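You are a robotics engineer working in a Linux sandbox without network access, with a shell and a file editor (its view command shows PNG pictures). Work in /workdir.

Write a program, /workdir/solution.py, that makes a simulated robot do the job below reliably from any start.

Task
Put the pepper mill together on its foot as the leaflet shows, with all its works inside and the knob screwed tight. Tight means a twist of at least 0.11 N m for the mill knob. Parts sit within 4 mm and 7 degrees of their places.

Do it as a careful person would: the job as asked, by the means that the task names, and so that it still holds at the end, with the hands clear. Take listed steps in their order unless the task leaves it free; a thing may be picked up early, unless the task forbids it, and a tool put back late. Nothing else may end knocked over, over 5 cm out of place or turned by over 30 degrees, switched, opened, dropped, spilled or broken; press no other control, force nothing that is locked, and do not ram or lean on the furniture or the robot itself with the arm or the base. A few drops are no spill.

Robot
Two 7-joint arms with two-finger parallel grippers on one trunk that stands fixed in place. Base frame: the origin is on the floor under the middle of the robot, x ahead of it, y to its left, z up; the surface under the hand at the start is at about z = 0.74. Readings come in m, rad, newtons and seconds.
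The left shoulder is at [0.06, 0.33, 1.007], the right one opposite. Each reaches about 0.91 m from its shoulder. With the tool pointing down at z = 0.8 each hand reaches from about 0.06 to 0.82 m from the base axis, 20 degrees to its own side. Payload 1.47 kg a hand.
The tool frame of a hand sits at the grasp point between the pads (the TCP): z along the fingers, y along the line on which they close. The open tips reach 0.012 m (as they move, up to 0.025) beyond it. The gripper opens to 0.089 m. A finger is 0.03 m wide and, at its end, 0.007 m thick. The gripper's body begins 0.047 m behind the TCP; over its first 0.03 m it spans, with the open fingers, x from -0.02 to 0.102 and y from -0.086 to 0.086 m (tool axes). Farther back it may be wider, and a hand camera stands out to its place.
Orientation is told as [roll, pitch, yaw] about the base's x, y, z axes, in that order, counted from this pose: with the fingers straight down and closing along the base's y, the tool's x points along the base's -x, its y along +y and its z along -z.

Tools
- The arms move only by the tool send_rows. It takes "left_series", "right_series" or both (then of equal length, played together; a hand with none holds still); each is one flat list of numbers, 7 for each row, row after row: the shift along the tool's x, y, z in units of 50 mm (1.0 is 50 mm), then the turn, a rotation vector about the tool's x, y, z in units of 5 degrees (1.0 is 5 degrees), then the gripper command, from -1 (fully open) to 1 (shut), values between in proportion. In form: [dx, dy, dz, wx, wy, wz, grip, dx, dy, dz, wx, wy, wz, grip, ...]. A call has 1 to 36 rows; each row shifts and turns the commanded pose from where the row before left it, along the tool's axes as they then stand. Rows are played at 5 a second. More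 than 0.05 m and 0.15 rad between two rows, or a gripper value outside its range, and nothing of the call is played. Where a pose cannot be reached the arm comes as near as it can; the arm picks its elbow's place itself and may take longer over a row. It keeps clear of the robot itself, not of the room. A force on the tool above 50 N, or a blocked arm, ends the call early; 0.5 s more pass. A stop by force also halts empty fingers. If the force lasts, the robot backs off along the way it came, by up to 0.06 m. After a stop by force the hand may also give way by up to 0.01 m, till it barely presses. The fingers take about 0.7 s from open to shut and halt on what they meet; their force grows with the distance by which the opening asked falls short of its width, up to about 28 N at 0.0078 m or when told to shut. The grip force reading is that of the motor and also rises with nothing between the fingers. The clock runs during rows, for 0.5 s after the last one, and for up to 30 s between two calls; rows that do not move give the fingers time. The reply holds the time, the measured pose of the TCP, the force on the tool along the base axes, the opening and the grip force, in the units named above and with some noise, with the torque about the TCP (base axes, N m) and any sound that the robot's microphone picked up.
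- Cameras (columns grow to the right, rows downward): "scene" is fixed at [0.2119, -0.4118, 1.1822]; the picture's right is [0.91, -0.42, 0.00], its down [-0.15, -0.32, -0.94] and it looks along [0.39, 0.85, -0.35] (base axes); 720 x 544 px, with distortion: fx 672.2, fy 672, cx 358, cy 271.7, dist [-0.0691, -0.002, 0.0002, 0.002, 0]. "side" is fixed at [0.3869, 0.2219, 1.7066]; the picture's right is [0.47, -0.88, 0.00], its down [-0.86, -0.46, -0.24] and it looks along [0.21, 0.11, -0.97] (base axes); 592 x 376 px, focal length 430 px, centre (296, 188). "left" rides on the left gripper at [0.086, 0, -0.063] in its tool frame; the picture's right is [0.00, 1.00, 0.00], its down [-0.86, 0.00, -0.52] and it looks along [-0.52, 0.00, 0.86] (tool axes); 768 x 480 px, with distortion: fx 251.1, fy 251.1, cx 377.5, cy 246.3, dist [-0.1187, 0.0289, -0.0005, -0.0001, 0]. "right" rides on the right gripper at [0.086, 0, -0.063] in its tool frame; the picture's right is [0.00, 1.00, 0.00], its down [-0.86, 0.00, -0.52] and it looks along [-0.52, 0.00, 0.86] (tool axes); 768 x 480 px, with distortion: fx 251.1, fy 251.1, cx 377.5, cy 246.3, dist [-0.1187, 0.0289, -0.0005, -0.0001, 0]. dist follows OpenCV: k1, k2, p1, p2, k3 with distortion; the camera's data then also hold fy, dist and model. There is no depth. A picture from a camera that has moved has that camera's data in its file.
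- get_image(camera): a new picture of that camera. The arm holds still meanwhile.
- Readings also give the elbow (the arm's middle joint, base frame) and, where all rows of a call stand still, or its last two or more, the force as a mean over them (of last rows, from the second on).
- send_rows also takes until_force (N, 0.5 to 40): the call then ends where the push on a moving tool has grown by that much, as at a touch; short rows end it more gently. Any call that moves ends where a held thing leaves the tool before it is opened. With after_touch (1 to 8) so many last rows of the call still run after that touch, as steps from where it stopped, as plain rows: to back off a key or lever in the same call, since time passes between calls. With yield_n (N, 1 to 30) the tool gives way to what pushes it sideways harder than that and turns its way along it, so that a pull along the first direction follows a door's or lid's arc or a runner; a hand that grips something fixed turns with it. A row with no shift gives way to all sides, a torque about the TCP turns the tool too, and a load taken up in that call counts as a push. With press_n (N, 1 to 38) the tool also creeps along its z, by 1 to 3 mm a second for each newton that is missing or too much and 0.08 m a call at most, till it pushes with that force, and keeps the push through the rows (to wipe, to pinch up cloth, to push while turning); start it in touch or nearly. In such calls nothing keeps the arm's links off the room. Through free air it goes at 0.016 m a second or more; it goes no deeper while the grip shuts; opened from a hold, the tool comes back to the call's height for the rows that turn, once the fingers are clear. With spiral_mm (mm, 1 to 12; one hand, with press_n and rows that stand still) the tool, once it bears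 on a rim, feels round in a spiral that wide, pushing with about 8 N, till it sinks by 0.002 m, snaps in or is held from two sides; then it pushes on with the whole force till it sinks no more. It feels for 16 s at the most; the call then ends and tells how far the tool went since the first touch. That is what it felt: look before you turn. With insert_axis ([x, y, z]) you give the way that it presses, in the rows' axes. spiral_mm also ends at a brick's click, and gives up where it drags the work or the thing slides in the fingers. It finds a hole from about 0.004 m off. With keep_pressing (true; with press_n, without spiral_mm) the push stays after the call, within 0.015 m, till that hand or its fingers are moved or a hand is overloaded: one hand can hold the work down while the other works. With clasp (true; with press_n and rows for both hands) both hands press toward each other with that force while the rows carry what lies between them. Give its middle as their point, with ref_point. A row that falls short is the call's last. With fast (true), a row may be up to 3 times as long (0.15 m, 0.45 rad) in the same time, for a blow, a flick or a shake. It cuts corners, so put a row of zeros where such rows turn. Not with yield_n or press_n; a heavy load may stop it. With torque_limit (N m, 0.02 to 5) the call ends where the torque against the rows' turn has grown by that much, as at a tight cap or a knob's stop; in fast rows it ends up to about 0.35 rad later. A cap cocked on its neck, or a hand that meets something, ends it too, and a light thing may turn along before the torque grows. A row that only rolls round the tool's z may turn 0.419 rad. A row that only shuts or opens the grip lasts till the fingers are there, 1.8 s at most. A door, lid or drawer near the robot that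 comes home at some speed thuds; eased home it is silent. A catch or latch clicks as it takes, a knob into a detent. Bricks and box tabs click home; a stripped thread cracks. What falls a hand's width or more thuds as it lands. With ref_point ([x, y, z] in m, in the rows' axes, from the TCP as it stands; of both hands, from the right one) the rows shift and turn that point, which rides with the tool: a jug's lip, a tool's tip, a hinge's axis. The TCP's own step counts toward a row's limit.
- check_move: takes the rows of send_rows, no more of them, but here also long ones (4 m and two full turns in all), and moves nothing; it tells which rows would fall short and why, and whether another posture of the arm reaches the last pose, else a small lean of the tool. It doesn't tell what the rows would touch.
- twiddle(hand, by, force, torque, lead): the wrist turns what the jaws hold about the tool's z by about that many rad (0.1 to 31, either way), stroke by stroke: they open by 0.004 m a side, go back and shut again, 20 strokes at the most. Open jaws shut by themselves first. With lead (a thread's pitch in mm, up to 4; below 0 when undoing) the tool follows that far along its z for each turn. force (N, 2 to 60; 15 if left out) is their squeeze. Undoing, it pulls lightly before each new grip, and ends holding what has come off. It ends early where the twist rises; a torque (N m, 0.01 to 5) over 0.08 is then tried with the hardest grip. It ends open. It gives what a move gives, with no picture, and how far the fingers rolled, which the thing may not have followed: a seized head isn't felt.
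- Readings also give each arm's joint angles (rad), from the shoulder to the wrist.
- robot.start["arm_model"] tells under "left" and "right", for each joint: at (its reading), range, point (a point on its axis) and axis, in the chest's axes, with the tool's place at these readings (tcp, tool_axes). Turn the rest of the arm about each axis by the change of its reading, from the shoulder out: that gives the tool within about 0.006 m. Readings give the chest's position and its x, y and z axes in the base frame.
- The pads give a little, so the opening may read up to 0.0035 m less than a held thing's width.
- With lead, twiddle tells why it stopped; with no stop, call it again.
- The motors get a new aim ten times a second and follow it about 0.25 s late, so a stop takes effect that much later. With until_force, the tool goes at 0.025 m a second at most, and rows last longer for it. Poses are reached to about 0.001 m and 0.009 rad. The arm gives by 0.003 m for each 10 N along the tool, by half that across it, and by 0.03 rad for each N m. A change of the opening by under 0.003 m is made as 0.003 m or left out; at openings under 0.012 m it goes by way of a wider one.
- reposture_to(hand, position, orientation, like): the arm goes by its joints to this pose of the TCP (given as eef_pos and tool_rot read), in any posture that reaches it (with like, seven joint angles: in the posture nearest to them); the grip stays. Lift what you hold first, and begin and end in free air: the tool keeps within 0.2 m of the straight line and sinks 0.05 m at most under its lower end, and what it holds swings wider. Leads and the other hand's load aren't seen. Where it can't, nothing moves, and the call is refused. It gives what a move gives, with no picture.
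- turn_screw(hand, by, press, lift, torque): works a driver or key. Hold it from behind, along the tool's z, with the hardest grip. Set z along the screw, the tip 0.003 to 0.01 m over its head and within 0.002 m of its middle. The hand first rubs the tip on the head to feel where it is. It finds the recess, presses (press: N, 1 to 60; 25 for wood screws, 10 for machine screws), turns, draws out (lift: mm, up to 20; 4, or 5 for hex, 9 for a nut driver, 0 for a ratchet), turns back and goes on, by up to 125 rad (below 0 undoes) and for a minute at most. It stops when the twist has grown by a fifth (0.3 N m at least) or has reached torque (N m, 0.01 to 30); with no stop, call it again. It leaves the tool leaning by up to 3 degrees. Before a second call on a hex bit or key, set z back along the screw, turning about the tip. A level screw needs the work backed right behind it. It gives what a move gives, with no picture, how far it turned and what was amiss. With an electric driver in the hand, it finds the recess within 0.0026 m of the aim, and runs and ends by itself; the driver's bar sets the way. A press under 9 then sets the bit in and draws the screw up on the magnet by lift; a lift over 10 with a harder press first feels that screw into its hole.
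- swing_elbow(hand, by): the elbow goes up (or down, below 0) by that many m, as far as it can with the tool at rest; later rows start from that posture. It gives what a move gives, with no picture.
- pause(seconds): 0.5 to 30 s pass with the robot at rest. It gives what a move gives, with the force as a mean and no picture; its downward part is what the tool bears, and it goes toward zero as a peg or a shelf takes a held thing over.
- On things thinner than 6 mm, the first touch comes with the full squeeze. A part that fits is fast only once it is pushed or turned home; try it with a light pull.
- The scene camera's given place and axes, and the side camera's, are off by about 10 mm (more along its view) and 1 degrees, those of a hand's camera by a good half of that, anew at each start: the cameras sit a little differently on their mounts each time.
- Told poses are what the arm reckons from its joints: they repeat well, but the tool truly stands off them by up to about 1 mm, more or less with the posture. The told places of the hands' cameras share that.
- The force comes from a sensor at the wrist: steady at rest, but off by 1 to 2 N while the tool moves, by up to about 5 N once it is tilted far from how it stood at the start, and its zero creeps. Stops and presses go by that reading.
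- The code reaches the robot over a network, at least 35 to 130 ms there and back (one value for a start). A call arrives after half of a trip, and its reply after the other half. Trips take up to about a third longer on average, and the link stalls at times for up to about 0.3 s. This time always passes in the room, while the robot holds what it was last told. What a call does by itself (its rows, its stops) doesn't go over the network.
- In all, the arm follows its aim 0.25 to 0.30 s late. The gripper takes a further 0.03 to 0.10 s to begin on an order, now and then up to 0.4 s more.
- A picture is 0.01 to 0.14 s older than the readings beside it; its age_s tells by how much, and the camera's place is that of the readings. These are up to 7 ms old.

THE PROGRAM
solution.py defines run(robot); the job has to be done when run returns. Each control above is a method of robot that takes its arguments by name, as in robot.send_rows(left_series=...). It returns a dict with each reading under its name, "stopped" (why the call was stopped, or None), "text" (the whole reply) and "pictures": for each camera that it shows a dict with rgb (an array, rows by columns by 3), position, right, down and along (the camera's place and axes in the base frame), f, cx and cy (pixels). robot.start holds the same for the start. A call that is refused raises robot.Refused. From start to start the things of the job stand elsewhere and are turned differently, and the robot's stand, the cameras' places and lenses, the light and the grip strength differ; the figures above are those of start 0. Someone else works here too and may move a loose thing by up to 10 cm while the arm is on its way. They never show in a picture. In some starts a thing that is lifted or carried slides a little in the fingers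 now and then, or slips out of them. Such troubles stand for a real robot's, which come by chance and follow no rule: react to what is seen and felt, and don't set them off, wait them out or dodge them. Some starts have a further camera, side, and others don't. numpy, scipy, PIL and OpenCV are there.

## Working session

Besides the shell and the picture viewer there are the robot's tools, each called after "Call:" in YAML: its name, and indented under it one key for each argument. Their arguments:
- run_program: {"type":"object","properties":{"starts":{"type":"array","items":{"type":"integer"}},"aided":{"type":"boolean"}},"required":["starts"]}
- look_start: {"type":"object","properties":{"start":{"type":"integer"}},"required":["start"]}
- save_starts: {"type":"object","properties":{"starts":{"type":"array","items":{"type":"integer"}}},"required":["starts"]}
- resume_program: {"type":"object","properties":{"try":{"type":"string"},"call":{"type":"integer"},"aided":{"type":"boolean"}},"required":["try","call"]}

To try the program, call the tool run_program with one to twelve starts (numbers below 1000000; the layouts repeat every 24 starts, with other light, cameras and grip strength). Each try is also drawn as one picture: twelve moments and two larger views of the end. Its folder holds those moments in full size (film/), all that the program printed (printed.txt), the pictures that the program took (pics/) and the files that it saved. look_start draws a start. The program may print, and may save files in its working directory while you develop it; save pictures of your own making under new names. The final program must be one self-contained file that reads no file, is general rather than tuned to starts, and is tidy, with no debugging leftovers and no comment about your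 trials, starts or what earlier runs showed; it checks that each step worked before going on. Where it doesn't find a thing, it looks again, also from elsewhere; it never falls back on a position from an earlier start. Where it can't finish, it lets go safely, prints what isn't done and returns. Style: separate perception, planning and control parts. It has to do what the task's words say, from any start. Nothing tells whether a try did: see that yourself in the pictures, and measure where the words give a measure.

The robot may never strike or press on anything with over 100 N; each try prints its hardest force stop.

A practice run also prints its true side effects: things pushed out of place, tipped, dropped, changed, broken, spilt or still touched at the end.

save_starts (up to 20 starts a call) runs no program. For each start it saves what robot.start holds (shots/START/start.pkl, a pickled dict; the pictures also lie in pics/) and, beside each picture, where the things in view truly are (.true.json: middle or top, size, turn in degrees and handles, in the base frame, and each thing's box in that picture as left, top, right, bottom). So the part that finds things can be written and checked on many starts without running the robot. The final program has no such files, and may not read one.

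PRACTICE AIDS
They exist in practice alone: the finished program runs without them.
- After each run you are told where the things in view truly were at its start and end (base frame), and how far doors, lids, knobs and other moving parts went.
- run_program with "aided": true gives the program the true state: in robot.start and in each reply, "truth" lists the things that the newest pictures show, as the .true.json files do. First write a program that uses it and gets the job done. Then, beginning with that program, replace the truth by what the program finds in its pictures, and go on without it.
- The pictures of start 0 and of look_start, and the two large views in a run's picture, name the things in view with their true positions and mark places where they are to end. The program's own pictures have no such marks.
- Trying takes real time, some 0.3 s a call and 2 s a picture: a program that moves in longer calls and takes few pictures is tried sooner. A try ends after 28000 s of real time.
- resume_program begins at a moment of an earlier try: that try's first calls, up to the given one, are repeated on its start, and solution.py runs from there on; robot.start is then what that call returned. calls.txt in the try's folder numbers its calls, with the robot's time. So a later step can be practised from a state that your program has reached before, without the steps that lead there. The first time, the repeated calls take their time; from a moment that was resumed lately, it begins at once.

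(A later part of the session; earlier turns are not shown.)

```bash
cd /workdir && sed -n 1,420p solution.py
```

```text
"""Puts a pepper mill together on its foot and screws the knob tight.

The left hand looks, fetches the parts and threads them on the shaft. The right hand holds the foot
while the knob is turned. Lengths are in metres and angles in radians, in the base frame.

A pose is (x, y, z, lean, yaw) of a TCP whose jaws close level. With a lean of 0 the fingers point
down; above 0 they point along the yaw with the camera underneath, below 0 against it with the
camera on top. The yaw is never wrapped, because the wrist cannot turn for ever.
"""
import itertools
from collections import Counter
from contextlib import suppress
from dataclasses import dataclass, replace
from functools import cached_property

import cv2
import numpy as np
from scipy import ndimage
from scipy.optimize import least_squares, linear_sum_assignment
from scipy.spatial.transform import Rotation

MM = 1e-3
DEG = np.pi / 180
UP = np.array([0.0, 0.0, 1.0])
TOOL_DOWN = np.diag([-1.0, 1.0, -1.0])
WIDEST_GAP = 0.0888
FINGER_HALF_WIDTH = 0.015
CAMERA_PLACE = np.array([0.0862, 0.0, -0.0632])
BENCH_SPAN = ((0.35, 1.05), (-0.4, 0.9))
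CELL = 6 * MM


class Trouble(Exception):
    """A step did not work out."""


# ======================================================================================
# Geometry
# ======================================================================================

def unit(vectors):
    return vectors / np.maximum(np.linalg.norm(vectors, axis=-1, keepdims=True), 1e-12)


def turn(rotation_vector):
    return Rotation.from_rotvec(rotation_vector).as_matrix()


def wrapped(angle):
    return (angle + np.pi) % (2 * np.pi) - np.pi


def heading(yaw):
    """The level direction of a yaw."""
    return np.stack([np.cos(yaw), np.sin(yaw), np.zeros_like(yaw)], -1)


def tool_axes(poses):
    """The tool's x, y and z as the columns of a matrix, for one pose or many."""
    lean, ahead = poses[..., 3:4], heading(poses[..., 4])
    return np.stack([-np.cos(lean) * ahead - np.sin(lean) * UP, heading(poses[..., 4] + np.pi / 2),
                     np.sin(lean) * ahead - np.cos(lean) * UP], -1)


def pose_placing(tool_point, point, lean, yaw):
    """The pose that brings a point of the tool to a point of the room."""
    pose = np.array([0.0, 0.0, 0.0, lean, yaw])
    pose[:3] = point - tool_axes(pose) @ tool_point
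    return pose


def shifted(pose, shift=(0.0, 0.0, 0.0), up=0.0, back=0.0):
    """A pose moved without turning; back is level and towards the camera's side of the hand."""
    return pose + np.r_[np.asarray(shift) + up * UP - back * heading(pose[4]), 0.0, 0.0]


def fingertip(gap):
    """How far the fingers reach beyond the TCP at an opening; they swing on a parallel linkage."""
    return np.sqrt(0.055 ** 2 - (gap / 2 - 0.0089) ** 2) - 0.030


class Lathe:
    """A turned shape: closed (radius, height) profiles, each listed counter-clockwise.

    Corners that are sharper than the crease angle show as lines on it.
    """

    def __init__(self, *profiles, crease=60 * DEG):
        self.crease, self.profiles = crease, [np.asarray(profile, float) for profile in profiles]
        self.start = np.vstack(self.profiles)
        self.end = np.vstack([np.roll(profile, -1, 0) for profile in self.profiles])
        before = np.vstack([np.roll(profile, 1, 0) for profile in self.profiles])
        self.normal = unit((self.end - self.start)[:, ::-1] * [1, -1])
        self.normal_before = unit((self.start - before)[:, ::-1] * [1, -1])
        self.radius, self.height = self.start.max(0)

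    @cached_property
    def surface(self):
        """Points spread evenly over the surface, and their normals."""
        index = np.arange(600)
        area = np.linalg.norm(self.end - self.start, axis=1) * (self.start + self.end)[:, 0]
        segment = np.searchsorted(np.cumsum(area) / area.sum(), (index + 0.5) / len(index))
        share, outward = (0.15 + 0.7 * (index * 0.7549 % 1))[:, None], heading(index * 2.39996)
        place = self.start[segment] * (1 - share) + self.end[segment] * share
        return [pair[:, :1] * outward + pair[:, 1:] * UP for pair in (place, self.normal[segment])]

    def contour(self, eye, spacing):
        """Points and tangents of the outlines and creases that face an eye, in the shape's frame."""
        far, bearing = np.hypot(*eye[:2]), np.arctan2(eye[1], eye[0])
        points, tangents = [np.zeros((0, 3))], [np.zeros((0, 3))]
        for start, end, normal, before in zip(self.start, self.end, self.normal, self.normal_before):
            if start[0] > 0:
                count = int(np.clip(2 * np.pi * start[0] / spacing, 16, 96))
                angles = (np.arange(count) + 0.5) * 2 * np.pi / count
                sight = np.stack([far * np.cos(angles) - start[0], np.full(count, eye[2] - start[1])], 1)
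                front, front_before = sight @ normal > 0, sight @ before > 0
                angles = angles[(front != front_before) | (front & (normal @ before < np.cos(self.crease)))] + bearing
                points.append(start[0] * heading(angles) + start[1] * UP)
                tangents.append(heading(angles + np.pi / 2))
            grazing = normal @ start - normal[1] * eye[2]
            if start[0] + end[0] > 0 and abs(grazing) < abs(normal[0]) * far:
                count = max(1, round(np.linalg.norm(end - start) / spacing))
                line = start + (end - start) * ((np.arange(count) + 0.5) / count)[:, None]
                for angle in bearing + np.array([-1, 1]) * np.arccos(grazing / (normal[0] * far)):
                    plane = np.array([heading(angle), UP])
                    points.append(line @ plane)
                    tangents.append(np.tile(unit(end - start) @ plane, (count, 1)))
        return np.vstack(points), np.vstack(tangents)

    def hits(self, points, ways, skip):
        """How far each ray goes, beyond skip, until it meets the shape; inf for a miss."""
        (outward, upward), level = self.normal.T, (self.normal * self.start).sum(1)
        (x, y, z), (dx, dy, dz) = points.T[:, :, None], ways.T[:, :, None]
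        rest, fall, span = level - upward * z, -upward * dz, self.end - self.start
        a = outward ** 2 * (dx * dx + dy * dy) - fall ** 2
        b = outward ** 2 * (x * dx + y * dy) - rest * fall
        c = outward ** 2 * (x * x + y * y) - rest ** 2
        nearest = np.full(a.shape, np.inf)
        with np.errstate(all='ignore'):
            root = np.where(outward == 0, 0, np.sqrt(b * b - a * c))
            for length in ((-b - root) / a, (-b + root) / a):
                radius = np.hypot(x + length * dx, y + length * dy) - self.start[:, 0]
                height = z + length * dz - self.start[:, 1]
                share = (radius * span[:, 0] + height * span[:, 1]) / (span ** 2).sum(1)
                met = (np.abs(share - 0.5) <= 0.5) & (np.abs(radius * outward + height * upward) < 1e-6)
                nearest = np.where(met & (length > skip) & (length < nearest), length, nearest)
        return nearest.min(1)


class Body:
    """A turned shape somewhere in the room, given by its middle and the direction of its axis."""

    def __init__(self, shape, middle, axis=UP):
        self.shape, self.middle, self.axis = shape, np.array(middle, float), unit(np.array(axis, float))
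        self.base = self.middle - self.axis * shape.height / 2
        across = unit(np.cross(np.eye(3)[np.argmin(np.abs(self.axis))], self.axis))
        self.axes = np.stack([across, np.cross(self.axis, across), self.axis], 1)

    @property
    def tilt(self):
        return np.arccos(np.clip(self.axis[2], -1, 1))

    @property
    def upright(self):
        return self.tilt < 15 * DEG

    @property
    def lying(self):
        return bool(15 * DEG <= self.tilt < 165 * DEG)

    @property
    def lowest(self):
        return self.base[2] + (self.shape.start @ [-np.sin(self.tilt), self.axis[2]]).min()

    @property
    def highest(self):
        return 2 * self.middle[2] - self.lowest

    @property
    def bulk(self):
        """The point that most of it lies around."""
        return self.base + self.axis * self.shape.surface[0][:, 2].mean()

    @property
    def spread(self):
        """How far it reaches out from its middle, seen from above."""
        return np.hypot(self.shape.radius, self.lying * self.shape.height / 2)

    def overlaps(self, other):
        return np.hypot(*(self.middle - other.middle)[:2]) < max(self.shape.radius, other.shape.radius)

    def shifted(self, shift):
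        return Body(self.shape, self.middle + shift, self.axis)

    def resting(self, bench):
        return self.shifted((bench - self.lowest) * UP)

    def moved(self, twist):
        """Shifted by the first three numbers and turned about its middle by the last three."""
        return Body(self.shape, self.middle + twist[:3], turn(twist[3:]) @ self.axis)

    def carried(self, tcp, tool):
        """In the room, for a body given in the tool's frame."""
        return Body(self.shape, tcp + tool @ self.middle, tool @ self.axis)

    def in_tool(self, tcp, tool):
        return Body(self.shape, (self.middle - tcp) @ tool, self.axis @ tool)

    def hides(self, points, eye):
        """Which of the points an eye cannot see because of it."""
        sight = eye - points
        length, ways = np.linalg.norm(sight, axis=1), unit(sight)
        hidden = (np.linalg.norm(np.cross(self.middle - points, ways), axis=1)
                  < np.hypot(self.shape.radius, self.shape.height / 2))
        hidden[hidden] = self.shape.hits((points[hidden] - self.base) @ self.axes, ways[hidden] @ self.axes,
                                         skip=1.5 * MM) < length[hidden]
        return hidden


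# ======================================================================================
# The mill's parts
# ======================================================================================

@dataclass(frozen=True, eq=False)
class Part:
    name: str
    shape: Lathe
    colour: tuple  # logarithm of its red, green and blue over the bench's
    seat: float  # height of its underside over the bench in the finished mill
    grip_height: float  # where the fingers end, over its underside
    grip_width: float
    leans: tuple  # of the hand, such that it keeps clear of the shaft down to the seat
    reversible: bool = False
    slack: float = 5.2 * MM  # measured lower than this over its seat, it is past every ledge that it can catch on
    girth: float = None  # where along its axis it is taken when it has fallen, if not in the middle
    ribbed: Lathe = None  # its shape with the lines that tell which way it lies, where the outline does not


def profile(*corners, **options):
    return Lathe(np.array(corners) * MM, **options)


def ring(bore, outside, height):
    return profile((bore, 0), (outside, 0), (outside, height), (bore, height))


SLANT = 38 * DEG
COIL = profile((4.2, 0), (6.5, 0), (6.7, 4), (6.5, 8), (6.7, 12), (6.5, 16), (4.2, 16), crease=3 * DEG)
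FOOT = Part('foot', profile((0, 0), (27.2, 0), (28.8, 3), (29, 9), (25, 17), (26.5, 23), (27.2, 30), (17, 30), (17, 20),
                            (10, 20), (7, 34), (2.7, 34), (2.7, 175), (0, 175)),
            (-0.42, -0.65, -0.70), 0, 135 * MM, 5.5 * MM, (SLANT,), girth=55 * MM)
STACK = (
    Part('ring burr', ring(11.7, 15.7, 18), (-0.50, -0.52, -0.48), 20 * MM, 11 * MM, 31.8 * MM, (SLANT,), True),
    Part('spring', ring(4.2, 6.2, 16), (-0.06, -0.11, -0.04), 34 * MM, 6 * MM, 13.7 * MM, (SLANT,), True, ribbed=COIL),
    Part('shaft guide', ring(3.3, 15.3, 9), (0.58, 0.50, 0.54), 50 * MM, 1.5 * MM, 30.7 * MM, (SLANT,), True),
    Part('maple band', ring(16.5, 28.1, 12), (0.45, 0.29, 0.16), 30 * MM, 2 * MM, 56.2 * MM, (SLANT,), True),
    Part('barrel', profile((16.3, 0), (26.9, 0), (27.5, 4), (25.4, 10.6), (21.7, 22.6), (20.2, 36), (20.6, 50),
                           (23.5, 63.6), (23.9, 70), (16.3, 70)),
         (-0.14, -0.55, -0.78), 42 * MM, 45 * MM, 47.4 * MM, (SLANT,)),
    Part('collar', profile((8.7, 0), (14.7, 0), (14.7, 6), (25.4, 6), (25.4, 14.5), (24.3, 16), (8.7, 16),
                           crease=30 * DEG),
         (0.19, -0.56, -0.68), 106 * MM, 7.5 * MM, 50.3 * MM, (SLANT,), slack=3.8 * MM, girth=11 * MM),
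    Part('drive disc', ring(4, 13.55, 8), (-0.74, -0.79, -0.69), 122 * MM, 1.5 * MM, 28.1 * MM, (0, SLANT), True),
    Part('head', profile((15, 0), (21.5, 0), (27, 8), (28.2, 18), (25.8, 27.5), (21.4, 33.2), (12, 38), (3.5, 38),
                         (3.5, 9), (15, 9)),
         (-0.28, -0.57, -0.68), 122 * MM, 6 * MM, 56.2 * MM, (0, SLANT)),
    Part('brass spacer', ring(3.4, 9.7, 8), (0.22, 0.02, -0.45), 160 * MM, 1.5 * MM, 20 * MM, (0, SLANT), True),
)
KNOB = Part('knob', profile((4.5, 0), (8.2, 0), (8.2, 5), (10.9, 5), (10.9, 15.5), (7.9, 19.1), (0, 19.5), (0, 10),
                            (3.2, 10), (3.2, 1.5), crease=45 * DEG),
            (0.04, 0.01, 0.04), 168 * MM, 4 * MM, 21.8 * MM, (0,), slack=10 * MM)
PARTS = (FOOT, *STACK, KNOB)
SHAFT_TOP = FOOT.shape.height
THREAD_PITCH = 1 * MM
AIMED_TWIST = 0.15  # N m, safely over the 0.11 that count as tight


def mill_shape(parts):
    """The foot with these parts on their seats."""
    return Lathe(*(part.shape.profiles[0] + [0, part.seat] for part in (FOOT, *parts)))


def on_mill(shape, foot_base, height=0.0):
    """An upright body on the mill's axis, with its underside at a height over the foot's."""
    return Body(shape, foot_base + (height + shape.height / 2) * UP)

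# ======================================================================================
# Perception
# ======================================================================================

LEAST_LIKENESS, FAIR_LIKENESS, CLEAR_LIKENESS = 0.2, 0.3, 0.45


def sample(image, pixels):
    """An image's values at (column, row) places; zero outside of it."""
    flat = np.reshape(pixels, (-1, 2)).astype(np.float32)
    grid = np.vstack([flat, np.zeros((1024 - len(flat) % 1024, 2), np.float32)]).reshape(-1, 1024, 2)
    values = cv2.remap(image, grid, None, cv2.INTER_LINEAR).reshape(-1, *image.shape[2:])
    return values[:len(flat)].reshape(np.shape(pixels)[:-1] + image.shape[2:])


def chroma(tones):
    """Logarithmic colours without their brightness."""
    return tones - tones.mean(-1, keepdims=True)


class Setting:
    """What all pictures share: how the camera truly sits on its mount, and the bench's height and tint."""

    def __init__(self):
        self.mount, self.bench, self.tint, self.known = np.zeros(6), 0.74, None, False


class View:
    """A picture from the hand's camera, with the place of the hand that took it."""

    def __init__(self, picture, setting, tcp, tool, gap):
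        self.rgb, self.setting, self.tcp, self.tool, self.gap = picture['rgb'], setting, tcp, tool, gap
        self.told_eye = np.array(picture['position'], float)
        self.told_axes = Rotation.from_matrix(np.array([picture[k] for k in ('right', 'down', 'along')]).T).as_matrix()
        self.lens = np.array([[picture['f'], 0, picture['cx']],
                              [0, picture.get('fy', picture['f']), picture['cy']], [0, 0, 1]])
        self.distortion = np.array(picture.get('dist', np.zeros(5)), float)
        self.remount(setting.mount)

    def remount(self, mount):
        self.eye = self.told_eye + self.told_axes @ mount[:3]
        self.axes = self.told_axes @ turn(mount[3:])
        self.__dict__.pop('clear', None)

    def project(self, points):
        local = (points - self.eye) @ self.axes
        x, y = np.moveaxis(local[..., :2] / np.maximum(local[..., 2:], 1e-6), -1, 0)
        k1, k2, p1, p2, k3 = self.distortion
        square = np.minimum(x * x + y * y, 4.0)
        gain = 1 + square * (k1 + square * (k2 + square * k3))
        bent = np.stack([x * gain + 2 * p1 * x * y + p2 * (square + 2 * x * x),
                         y * gain + 2 * p2 * x * y + p1 * (square + 2 * y * y)], -1)
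        return np.clip(bent * self.lens.diagonal()[:2] + self.lens[:2, 2], -9999, 9999)

    def onto_level(self, pixels, height):
        """Where the rays through pixels meet a level plane."""
        flat = cv2.undistortPointsIter(np.reshape(pixels, (-1, 1, 2)).astype(float), self.lens, self.distortion,
                                       None, None, (cv2.TERM_CRITERIA_COUNT, 20, 0))[:, 0]
        rays = np.c_[flat, np.ones(len(flat))] @ self.axes.T
        return self.eye + rays * (height - self.eye[2]) / np.minimum(rays[:, 2:], -1e-6)

    @cached_property
    def clear(self):
        """1 where the picture shows the room, 0 on its rim and where the hand is in the way."""
        mask = np.zeros(self.rgb.shape[:2], np.float32)
        mask[4:-4, 4:-4] = 1
        inner, tip = self.gap / 2, fingertip(self.gap)
        boxes = [((-0.015, 0.015), (inner, inner + 0.008), (-0.05, tip)),
                 ((-0.015, 0.015), (inner, inner + 0.016), (-0.05, tip - 0.01)),
                 ((-0.018, 0.018), (inner, inner + 0.044), (-0.07, tip - 0.04)),
                 ((-0.024, 0.024), (0, 0.06), (-0.07, -0.045))]
        for box, side in itertools.product(boxes, (-1, 1)):
            corners = np.array(list(itertools.product(*box))) * [1, side, 1] @ self.tool.T + self.tcp
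            cv2.fillConvexPoly(mask, cv2.convexHull(self.project(corners).round().astype(np.int32)), 0)
        return cv2.erode(mask, np.ones((7, 7)))

    def disregard(self, body):
        """Counts the part of the picture that a body covers as not showing the room."""
        pixels = self.project(body.shape.surface[0] @ body.axes.T + body.base)
        cv2.fillConvexPoly(self.clear, cv2.convexHull(pixels.round().astype(np.int32)), 0)

    def shows(self, points, others=()):
        """Which points are in the picture, hidden neither by the hand nor by the other bodies."""
        seen = sample(self.clear, self.project(points)) > 0.5
        for other in others:
            seen[seen] = ~other.hides(points[seen], self.eye)
        return seen

    @cached_property
    def tone(self):
        return np.log(cv2.GaussianBlur(self.rgb.astype(np.float32), (0, 0), 0.7) + 12)

    @cached_property
    def gradients(self):
        across, down = (cv2.Sobel(self.tone, cv2.CV_32F, *order, scale=1 / 8) for order in ((1, 0), (0, 1)))
        return np.dstack([(across * across).mean(2), (across * down).mean(2), (down * down).mean(2)])

    @cached_property
    def bare(self):
        """1 where the picture shows bare bench: its tint, and no edge."""
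        tinted = np.linalg.norm(chroma(cv2.GaussianBlur(self.tone, (0, 0), 0.8)) - self.setting.tint, axis=2) < 0.035
        smooth = cv2.GaussianBlur(self.gradients[..., 0] + self.gradients[..., 2], (0, 0), 0.8) < 0.04 ** 2
        return (tinted & smooth).astype(np.float32)

    @cached_property
    def bench_tone(self):
        bare = self.tone[::4, ::4][self.bare[::4, ::4] > 0]
        return self.setting.tint + np.median(bare if len(bare) else self.tone)

    def edge(self, pixels, normals):
        """Strength of the edges at pixels, as far as they run across the given normals."""
        xx, xy, yy = np.moveaxis(sample(self.gradients, pixels), -1, 0)
        x, y = np.moveaxis(normals, -1, 0)
        return np.sqrt(np.maximum((x * x - y * y) * (xx - yy) + 4 * x * y * xy, 0))


def outline(view, body, others=()):
    """The visible edges of a body: their points, their pixels and their normals in the picture."""
    spacing = 2 * np.linalg.norm(body.middle - view.eye) / view.lens[0, 0]
    points, tangents = body.shape.contour((view.eye - body.base) @ body.axes, spacing)
    points, tangents = points @ body.axes.T + body.base, tangents @ body.axes.T
    seen = view.shows(points, (body, *others))
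    points, tangents = points[seen], tangents[seen]
    pixels = view.project(points)
    return points, pixels, unit((view.project(points + 1e-4 * tangents) - pixels)[:, ::-1] * [1, -1])


def pixel_shifts(view, body, points, moves):
    """How far each of a body's points goes in the picture with each of the moves."""
    flow = moves[:, None, :3] + np.cross(moves[:, None, 3:], points - body.middle)
    return (view.project(points + 0.01 * flow) - view.project(points)) / 0.01


def nearest_edges(view, pixels, normals, width):
```

```bash
cd /workdir && sed -n 420,860p solution.py
```

```text
def nearest_edges(view, pixels, normals, width):
    """The distance along each normal to the picture's edge, and how distinct that edge is."""
    steps = np.arange(-3, 3.01, 0.25)
    strength = view.edge(pixels[:, None] + normals[:, None] * steps[:, None], normals[:, None])
    strength = ndimage.gaussian_filter1d(strength, 1.2, axis=1, mode='nearest')
    inner = strength[:, 1:-1]
    peak = (inner > strength[:, :-2]) & (inner >= strength[:, 2:])
    best, rows = (inner * peak * np.exp(-0.5 * (steps[1:-1] / width) ** 2)).argmax(1), np.arange(len(pixels))
    low, top, high = (strength[rows, best + k] for k in range(3))
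    vertex = np.clip((low - high) / np.minimum(2 * (low - 2 * top + high), -1e-9), -0.5, 0.5)
    return steps[best + 1] + 0.25 * vertex, peak[rows, best] * top ** 2 / (top ** 2 + 0.025 ** 2)


def align(views, body, moves, others=()):
    """Moves a body by up to each of the twists until its outline lies on the pictures' edges.

    Returns the body and the share of its outline that the pictures bear out.
    """
    moves = np.array(moves, float)
    traces = [(view, *outline(view, body, others)) for view in views]
    traces = [(view, pixels, normals, pixel_shifts(view, body, points, moves))
              for view, points, pixels, normals in traces if len(points) >= 12]
    if not traces:
        return body, 0.0
    travel = np.max([np.linalg.norm(shifts, axis=2).mean(1) for *_, shifts in traces], 0)
    travel *= min(1, (3000 / np.prod(2 * travel + 2)) ** (1 / len(moves)))
    grid = np.array(list(itertools.product(*[np.linspace(-1, 1, 2 * int(count) + 3) for count in travel])))
    score = np.zeros(len(grid))
    for view, pixels, normals, shifts in traces:
        some = np.linspace(0, len(pixels) - 1, min(len(pixels), 150)).astype(int)
        strength = view.edge(pixels[some] + np.tensordot(grid, shifts[:, some], 1), normals[some])
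        score += (strength / (strength + 0.05)).sum(1)
    total = grid[np.argmax(score)]
    body = body.moved(total @ moves)
    for width in (1.5, 1.0, 0.8):
        terms = []
        for view, *_ in traces:
            points, pixels, normals = outline(view, body, others)
            terms.append(np.vstack([*nearest_edges(view, pixels, normals, width),
                                    (pixel_shifts(view, body, points, moves) * normals).sum(2)]))
        terms, step = np.hstack(terms), np.zeros(len(moves))
        gaps, weights, slopes = terms[0], terms[1], terms[2:]
        for _ in range(4):
            trust = weights * np.exp(-0.5 * ((gaps - step @ slopes) / width) ** 2)
            doubt = 1 + 0.3 * trust.sum() / len(traces)
            step = np.linalg.solve(slopes * trust @ slopes.T + doubt * np.eye(len(moves)),
                                   slopes * trust @ gaps - doubt * total)
        total, body = total + step, body.moved(step @ moves)
    return body, float(trust.sum() / max(len(trust), 12))


def slides(reach, *directions):
    """Twists that shift a body along the directions, or else along the bench."""
    return [np.r_[reach * np.asarray(direction), 0, 0, 0] for direction in directions or np.eye(3)[:2]]


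def swings(angle, *axes):
    """Twists that turn a body about the axes."""
    return [np.r_[0, 0, 0, angle * axis] for axis in axes]


def skin(view, body, others=()):
    """The pixels of the body's visible surface, and how much of the picture each stands for."""
    points, normals = body.shape.surface
    points = points @ body.axes.T + body.base
    facing = (normals @ body.axes.T * unit(view.eye - points)).sum(1)
    seen = facing > 0.1
    seen[seen] = view.shows(points[seen], (body, *others))
    return view.project(points[seen]), facing[seen]


def colour_of(views, body, others=()):
    """A body's mean tone, counted from the bench's, and the share of it that isn't bare bench."""
    total, weight = np.zeros(4), 1e-9
    for view in views:
        pixels, weights = skin(view, body, others)
        total += weights @ np.c_[sample(view.tone, pixels) - view.bench_tone, 1 - sample(view.bare, pixels)]
        weight += weights.sum()
    return total[:3] / weight, total[3] / weight


def bench_grid(cell):
    """The middles of level cells over all of the bench that the arms reach."""
    x, y = np.meshgrid(*(np.arange(low, high, cell) for low, high in BENCH_SPAN), indexing='ij')
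    return np.stack([x, y, 0 * x], -1)


def bench_tint(views):
    """The usual chroma of what lies under the camera."""
    points = bench_grid(0.01).reshape(-1, 3) + views[0].setting.bench * UP
    below = [points[np.linalg.norm(points - view.eye, axis=1) < 0.4] for view in views]
    tones = [sample(view.tone, view.project(near[view.shows(near)])) for view, near in zip(views, below)]
    return np.median(chroma(np.vstack(tones)), 0)


def heaps(views):
    """Where something stands on the bench: the middle and radius of each round patch that no view shows bare."""
    cell = 1.5 * MM
    points = bench_grid(cell) + (views[0].setting.bench + 5 * MM) * UP
    seen, bare = np.zeros((2, *points.shape[:2]))
    for view in views:
        pixels = view.project(points)
        clear = sample(view.clear, pixels) * (np.linalg.norm(points - view.eye, axis=2) < 0.5)
        seen, bare = seen + clear, bare + clear * sample(view.bare, pixels)
    empty = bare > np.maximum(0.25 * seen, 0.5)
    labels, _ = ndimage.label(empty)
    empty &= np.bincount(labels.ravel())[labels] * cell ** 2 > 0.04 ** 2
    depth = ndimage.gaussian_filter(ndimage.distance_transform_edt(~empty) * cell, 1)
    peaks = (depth == ndimage.maximum_filter(depth, 13)) & (depth > 3 * MM) & (depth < 0.04) & (seen > 0.5)
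    found = []
    for point, radius in sorted(zip(points[peaks], depth[peaks]), key=lambda heap: -heap[1]):
        if all(np.linalg.norm(point - other) > other_radius for other, other_radius in found):
            found.append((point, radius))
    return found


def colour_misfit(part, colour):
    """0 for a colour that is just the part's, 1 for one that is as far off as light can make it."""
    if part.colour is None:
        return 0.0
    offset = colour - part.colour
    spread = 0.05 + 0.15 * np.linalg.norm(chroma(np.array(part.colour)))
    return (offset.mean() / 0.45) ** 2 + (np.linalg.norm(chroma(offset)) / spread) ** 2


def judged(views, part, body, moves, others=()):
    """A body aligned with the pictures, and how much it then looks like the part, at best 1."""
    body, support = align(views, body, moves, others)
    colour, filled = colour_of(views, body, others)
    return body, support * filled - 0.2 * colour_misfit(part, colour)


def standing(shape, point, bench):
    return Body(shape, point).resting(bench)


def nearest_views(views, point):
    """The few views that show a point from nearest by."""
    showing = [view for view in views if view.shows(point[None])[0] and np.linalg.norm(view.eye - point) < 0.5]
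    return sorted(showing, key=lambda view: np.linalg.norm(view.eye - point))[:4]


def find_standing(views, parts, places):
    """For each part that stands on one of the heaps: its body and its likeness. No two get the same heap."""
    likeness, bodies = np.zeros((len(places), len(parts))), {}
    for row, (point, radius) in enumerate(places):
        near = nearest_views(views, point)
        for column, part in enumerate(parts):
            body = standing(part.shape, point, views[0].setting.bench)
            sized = abs(radius - part.shape.radius - 1.5 * MM) < 4.5 * MM
            if near and sized and colour_misfit(part, colour_of(near, body)[0]) < 3:
                bodies[row, column], likeness[row, column] = judged(
                    near, part, body, slides(3 * MM + part.shape.height / 12))
    pairs = zip(*linear_sum_assignment(np.maximum(likeness, 0), maximize=True))
    return {parts[column]: (bodies[row, column], likeness[row, column])
            for row, column in pairs if likeness[row, column] > LEAST_LIKENESS}


def find_lie(views, part, point, reach, others):
    """The body near a point, standing or fallen in any way, that explains most edges, and how well it is borne out."""
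    shape, bench = part.ribbed or part.shape, views[0].setting.bench

    def fitted(axis):
        body = Body(shape, point, axis)
        return align(views, body.shifted(point - body.bulk).resting(bench), slides(reach), others)

    def evidence(pair):
        """A slight tilt needs something to lean on, so it has to show more clearly."""
        body, support = pair
        doubt = FAIR_LIKENESS + 0.04 * (0.01 < np.sin(body.tilt) < np.sin(42 * DEG))
        return (support - doubt) * sum(len(outline(view, body, others)[0]) for view in views)

    ends = (UP,) if part.reversible else (UP, -UP)
    found = [align(views, fitted(axis)[0], slides(1.5 * MM, *np.eye(3)), others) for axis in ends]
    for tilt, count in ((30, 1), (60, 2), (90, 4), (120, 2), (150, 1)):
        if part.reversible and tilt > 90:
            break
        ways = heading(np.linspace(0, 2 * np.pi, 4 * count + 6, endpoint=False))
        rough = map(fitted, np.sin(tilt * DEG) * ways + np.cos(tilt * DEG) * UP)
        for body, support in sorted(rough, key=evidence)[-count:]:
            for angle in (14 * DEG, 6 * DEG):
                body, support = align(views, body, slides(1.5 * MM) + swings(angle, *body.axes.T[:2]), others)
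                body = body.resting(bench)
            if body.lying:
                found.append((body, support))
    body, support = max(found, key=evidence)
    return Body(part.shape, body.middle, body.axis), support


def find_fallen(views, part, places, others):
    """A part's body and its likeness, however it lies, on each free heap that has its size and colour."""
    found, sizes = [], (part.shape.radius, part.shape.height / 2)
    for point, radius in places:
        near, body = nearest_views(views, point), standing(part.shape, point, views[0].setting.bench)
        sized = 0.5 * min(sizes) < radius < max(sizes) + 8 * MM
        free = not any(map(body.overlaps, others))
        if near and sized and free and colour_misfit(part, colour_of(near, body, others)[0]) < 4:
            body, _ = find_lie(near, part, point, 3 * MM + 0.2 * max(sizes), others)
            found.append(judged(near, part, body, slides(MM), others))
    return found


def find_on_shaft(views, part, mill):
    """A part's body on the mill's shaft, on its seat or anywhere over it, and its likeness.

    Its colour counts for little there, because it mirrors the parts next to it.
    """
    found = []
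    for height in np.arange(part.seat, min(part.seat + 0.032, SHAFT_TOP + 2 * MM), 3 * MM):
        body, support = align(views, on_mill(part.shape, mill.base, height), slides(1.5 * MM, *np.eye(3)), [mill])
        found.append((body, support - 0.15 - 0.02 * colour_misfit(part, colour_of(views, body, [mill])[0])))
    return max(found, key=lambda pair: pair[1])


def calibrate(views, setting):
    """Finds the bench's tint and height and the camera's true mount from the parts in several views."""
    setting.tint = bench_tint(views)
    parts = [part for part in PARTS if part not in (FOOT, KNOB)]
    seen = [(view, part, body) for view in views
            for part, (body, _) in find_standing([view], parts, heaps([view])).items()]
    parts = [part for part in parts if sum(part is other for _, other, _ in seen) >= 2]
    seen = [(view, parts.index(part), body.middle) for view, part, body in seen if part in parts]
    if len(seen) < 12:
        return
    places = [np.median([middle[:2] for _, other, middle in seen if other == index], 0) for index in range(len(parts))]
    sightings = [(view, index, view.project(middle)) for view, index, middle in seen]
    guess, bench = np.r_[setting.mount, setting.bench, np.ravel(places)], setting.bench

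    def middle_of(index, values):
        return np.r_[values[7 + 2 * index:9 + 2 * index], values[6] + parts[index].shape.height / 2]

    def errors(values):
        for view in views:
            view.remount(values[:6])
        misses = [view.project(middle_of(index, values)) - pixel for view, index, pixel in sightings]
        return np.r_[np.ravel(misses), (values[6] - bench) / 0.003, values[:6] / 0.05]

    guess = least_squares(errors, guess, loss='cauchy', f_scale=3.0, x_scale=MM).x
    for scale in (0.8, 0.4):
        guess = least_squares(errors, guess, loss='cauchy', f_scale=scale, x_scale=MM).x
        miss = np.median(np.abs(errors(guess)))
        setting.mount, setting.bench, sightings = guess[:6], guess[6], []
        for view, (index, part) in itertools.product(views, enumerate(parts)):
            body = Body(part.shape, middle_of(index, guess))
            if nearest_views([view], body.middle):
                body, likeness = judged([view], part, body, slides(2 * MM))
                if likeness > 0.4:
                    sightings.append((view, index, view.project(body.middle)))
    setting.known = miss < 0.6


def open_bench(view):
    """1 where a picture shows a wide stretch of bare bench."""
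    lit = np.abs(view.tone.mean(2) - view.bench_tone.mean()) < 0.6
    labels, _ = ndimage.label(ndimage.binary_opening((view.bare * view.clear > 0) & lit, iterations=2))
    wide = (labels > 0) & (np.bincount(labels.ravel())[labels] > 3000)
    return ndimage.binary_dilation(wide, iterations=2).astype(np.float32)


def bench_relief(views, bodies):
    """Which cells are bench, and how high things other than the given bodies may stand on each.

    A place over the bench is free if some picture shows the bench behind it.
    """
    points = bench_grid(CELL) + (views[0].setting.bench + CELL / 2) * UP
    levels = np.arange(0, 0.33, CELL)
    free = np.zeros((len(levels), *points.shape[:2]), bool)
    for view in views:
        wide = open_bench(view)
        for layer, level in zip(free, levels):
            layer |= sample(wide, view.project(points + level * UP)) > 0.5
    heights = np.cumprod(~free, 0).sum(0) * CELL
    labels, _ = ndimage.label(free[0])
    cells = np.argwhere(labels == np.argmax(np.bincount(labels[labels > 0])))
    top = cv2.fillConvexPoly(np.zeros(heights.shape, np.uint8), cv2.convexHull(cells[:, ::-1].astype(np.int32)), 1) > 0
    front_edge = np.median(points[top.argmax(0), 0, 0][top.any(0)])
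    heights[points[..., 0] < front_edge + 0.025] = 0
    for body in bodies:
        heights[np.linalg.norm((points - body.middle)[..., :2], axis=2) < body.spread + 14 * MM] = 0
    return top, ndimage.grey_opening(heights, 2)



class Scene:
    """Where the parts are believed to be. The body under FOOT is the mill as far as it is built."""

    def __init__(self):
        self.setting, self.fitted, self.bodies = Setting(), [], {}
        self.unsure = set()  # parts that may have fallen over

    @property
    def foot_base(self):
        return self.bodies[FOOT].base

    @property
    def next_part(self):
        return next((part for part in PARTS[1:] if part not in self.fitted), None)

    def others(self, *parts):
        return [body for part, body in self.bodies.items() if part not in parts]

    def figure(self, part):
        """What to look for: a mill that has parts on it is of no one colour."""
        return replace(FOOT, shape=mill_shape(self.fitted), colour=None) if part is FOOT and self.fitted else part

    def add_to_mill(self, part):
        self.fitted.append(part)
        self.bodies.pop(part, None)
        self.bodies[FOOT] = on_mill(mill_shape(self.fitted), self.foot_base)

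    def on_shaft(self, part):
        return part is not FOOT and np.hypot(*(self.bodies[part].middle - self.foot_base)[:2]) < FOOT.shape.radius

    def over_seat(self, part, body):
        return body.base[2] - self.foot_base[2] - part.seat

    def find_all(self, views, held=None):
        """Finds anew the mill and all loose parts, and tells whether each of them shows well."""
        if not self.setting.known:
            calibrate(views, self.setting)
        if not self.setting.known:
            return False
        wanted = {self.figure(part): part for part in PARTS if part not in (*self.fitted, held)}
        places = heaps(views)
        choices = [(wanted[figure], *pair) for figure, pair in find_standing(views, list(wanted), places).items()]
        self.bodies = {part: body for part, body, likeness in choices
                       if likeness > (CLEAR_LIKENESS if part in self.unsure else FAIR_LIKENESS)
                       or (part is FOOT and self.fitted)}
        doubted = [part for part in wanted.values() if part not in self.bodies]
        self.unsure.update(doubted)
        choices += [(part, body, likeness - 0.03) for part in doubted if part is not FOOT or not self.fitted
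                    for body, likeness in find_fallen(views, part, places, self.others())]
        if self.next_part in doubted and FOOT in self.bodies:
            mill = self.bodies[FOOT]
            choices.append((self.next_part, *find_on_shaft(nearest_views(views, mill.middle), self.next_part, mill)))
        for part, body, likeness in sorted(choices, key=lambda choice: -choice[2]):
            if part not in self.bodies and likeness > LEAST_LIKENESS and not any(map(body.overlaps, self.others(FOOT))):
                self.bodies[part] = body
                if likeness > FAIR_LIKENESS:
                    doubted.remove(part)
        return not doubted

    def settle(self, part, views):
        """Tells from close views how a part lies, and counts it as fitted if it has dropped onto its seat."""
        if self.on_shaft(part):
            body, likeness = find_on_shaft(views, part, self.bodies[FOOT])
        else:
            body, likeness = find_lie(views, part, self.bodies[part].bulk, 6 * MM, self.others(part))
        if likeness < 0.25:
            raise Trouble(f'the {part.name} is not where it seemed to be')
        self.bodies[part] = body
        if self.on_shaft(part) and self.over_seat(part, body) < part.slack:
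            self.add_to_mill(part)

    def locate(self, part, views, hiding=()):
        """Measures a part again, near to where it should be.

        Its height is measured too, because the arm tells its own a little differently in each posture.
        """
        others, body = [*self.others(part), *hiding], self.bodies[part]
        moves = slides(4 * MM) + slides(2 * MM, UP) + (swings(10 * DEG, UP) if body.lying else [])
        guesses = [body]
        if not self.on_shaft(part):
            guesses.append(align(views, body.resting(self.setting.bench), slides(12 * MM), others)[0])
        body, support = max((align(views, guess, moves, others) for guess in guesses), key=lambda pair: pair[1])
        if len(views) > 1:  # it may have been taken away since the first picture
            _, newest = align(views[-1:], body, slides(MM), others)
            support = min(support, 2 * newest * colour_of(views[-1:], body, others)[1])
        misfit = colour_misfit(self.figure(part), colour_of(views, body, others)[0])
        if support < 0.28 or misfit > (12 if self.on_shaft(part) else 5):
            raise Trouble(f'the {part.name} is not where it was')
        self.bodies[part] = body
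        return body

    def pick_up(self, part, view):
        """Takes a part that the jaws have just shut on off the bench, and returns its body in the tool's frame."""
        body, across = self.bodies.pop(part), view.tool[:, 1]
        body = body.shifted(across * ((view.tcp - body.middle) @ across))
        return align([view], body, slides(2 * MM, across))[0].in_tool(view.tcp, view.tool)

    def locate_held(self, view, load):
        """A held body in the tool's frame, corrected if it has slid down between the fingers."""
        body = load.carried(view.tcp, view.tool)
        kept, likeness = align([view], body, slides(MM, UP), self.others())
        slid, better = align([view], body, slides(8 * MM, UP), self.others())
        return (slid if better > likeness + 0.05 else kept).in_tool(view.tcp, view.tool)

    def confirm_seat(self, part, view):
        """Counts a part that was let go of on the shaft as fitted, unless it is seen over its seat."""
        mill = self.locate(FOOT, [view], [on_mill(part.shape, self.foot_base, part.seat)])
        body, likeness = find_on_shaft([view], part, mill)
        if likeness > FAIR_LIKENESS and self.over_seat(part, body) > part.slack + 1.5 * MM:
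            raise Trouble(f'the {part.name} is not on its seat')
        self.add_to_mill(part)

    def confirm_knob(self, view):
        """Checks that the mill still stands and that its knob has gone down."""
        body, _ = find_on_shaft([view], KNOB, on_mill(mill_shape(STACK), self.locate(FOOT, [view]).base))
        if self.over_seat(KNOB, body) > 5 * MM:
            raise Trouble('the knob is not down on the spacer')

# ======================================================================================
# Planning
# ======================================================================================

LEAST_CLEARANCE = 4 * MM
JAW_ROOM = 16 * MM
ANY_LEAN = (0, SLANT, 20 * DEG, -20 * DEG, -40 * DEG)
RIGHTING_LEANS = np.array([-72, -66, -60, -50, -35, -20, 0, 15, 28, 40, 43, 46]) * DEG
SETTING_SPANS = np.array([(-78, 56), (-71, 50), (-62, 46), (-52, 39)]) * DEG
FIRST_TURN = 280 * DEG
# Where to try a part that does not slide on at once, from where it was aimed.
PROBES = np.vstack([np.zeros(3), 2.2 * MM * heading(np.arange(6) * 60 * DEG)])
# Spheres that cover the forearm: how far back from the wrist, how far to the side, and the radius.
FOREARM = np.array([(270, 0, 68), (205, -8, 66), (165, 25, 55), (120, 58, 42), (80, 70, 40), (40, 72, 42), (0, 65, 50),
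                    (0, 20, 54), (0, -25, 54)]) * MM


class Kinematics:
    """Foresees an arm's joints along paths, many at a time."""

    def __init__(self, start, side):
        model, chest = start['arm_model'][side], np.array(start['chest axes']).T
        self.rest, self.limits = np.array(model['at']), np.array(model['range'])
        self.points = np.array(model['point']) @ chest.T + start['chest position']
        self.directions = unit(np.array(model['axis']) @ chest.T)
        self.tcp = chest @ model['tcp'] + start['chest position']
        self.tool = Rotation.from_matrix(chest @ np.array(model['tool_axes']).T).as_matrix()
        self.crosses = np.cross(np.eye(3), self.directions[:, None])
        self.shoulder, self.mirror = self.points[0], 1 if side == 'left' else -1

    def chain(self, joints):
        """A point on each joint's axis and its direction, the TCP and the tool's axes."""
        spin, shift = np.tile(np.eye(3), (len(joints), 1, 1)), np.zeros((len(joints), 3))
        points, directions = np.empty((2, len(joints), 7, 3))
        for index, cross in enumerate(self.crosses):
            points[:, index], directions[:, index] = spin @ self.points[index] + shift, spin @ self.directions[index]
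            angle = (joints[:, index] - self.rest[index])[:, None, None]
            spin = spin @ (np.eye(3) + np.sin(angle) * cross + (1 - np.cos(angle)) * (cross @ cross))
            shift = points[:, index] - spin @ self.points[index]
        return points, directions, spin @ self.tcp + shift, spin @ self.tool
```

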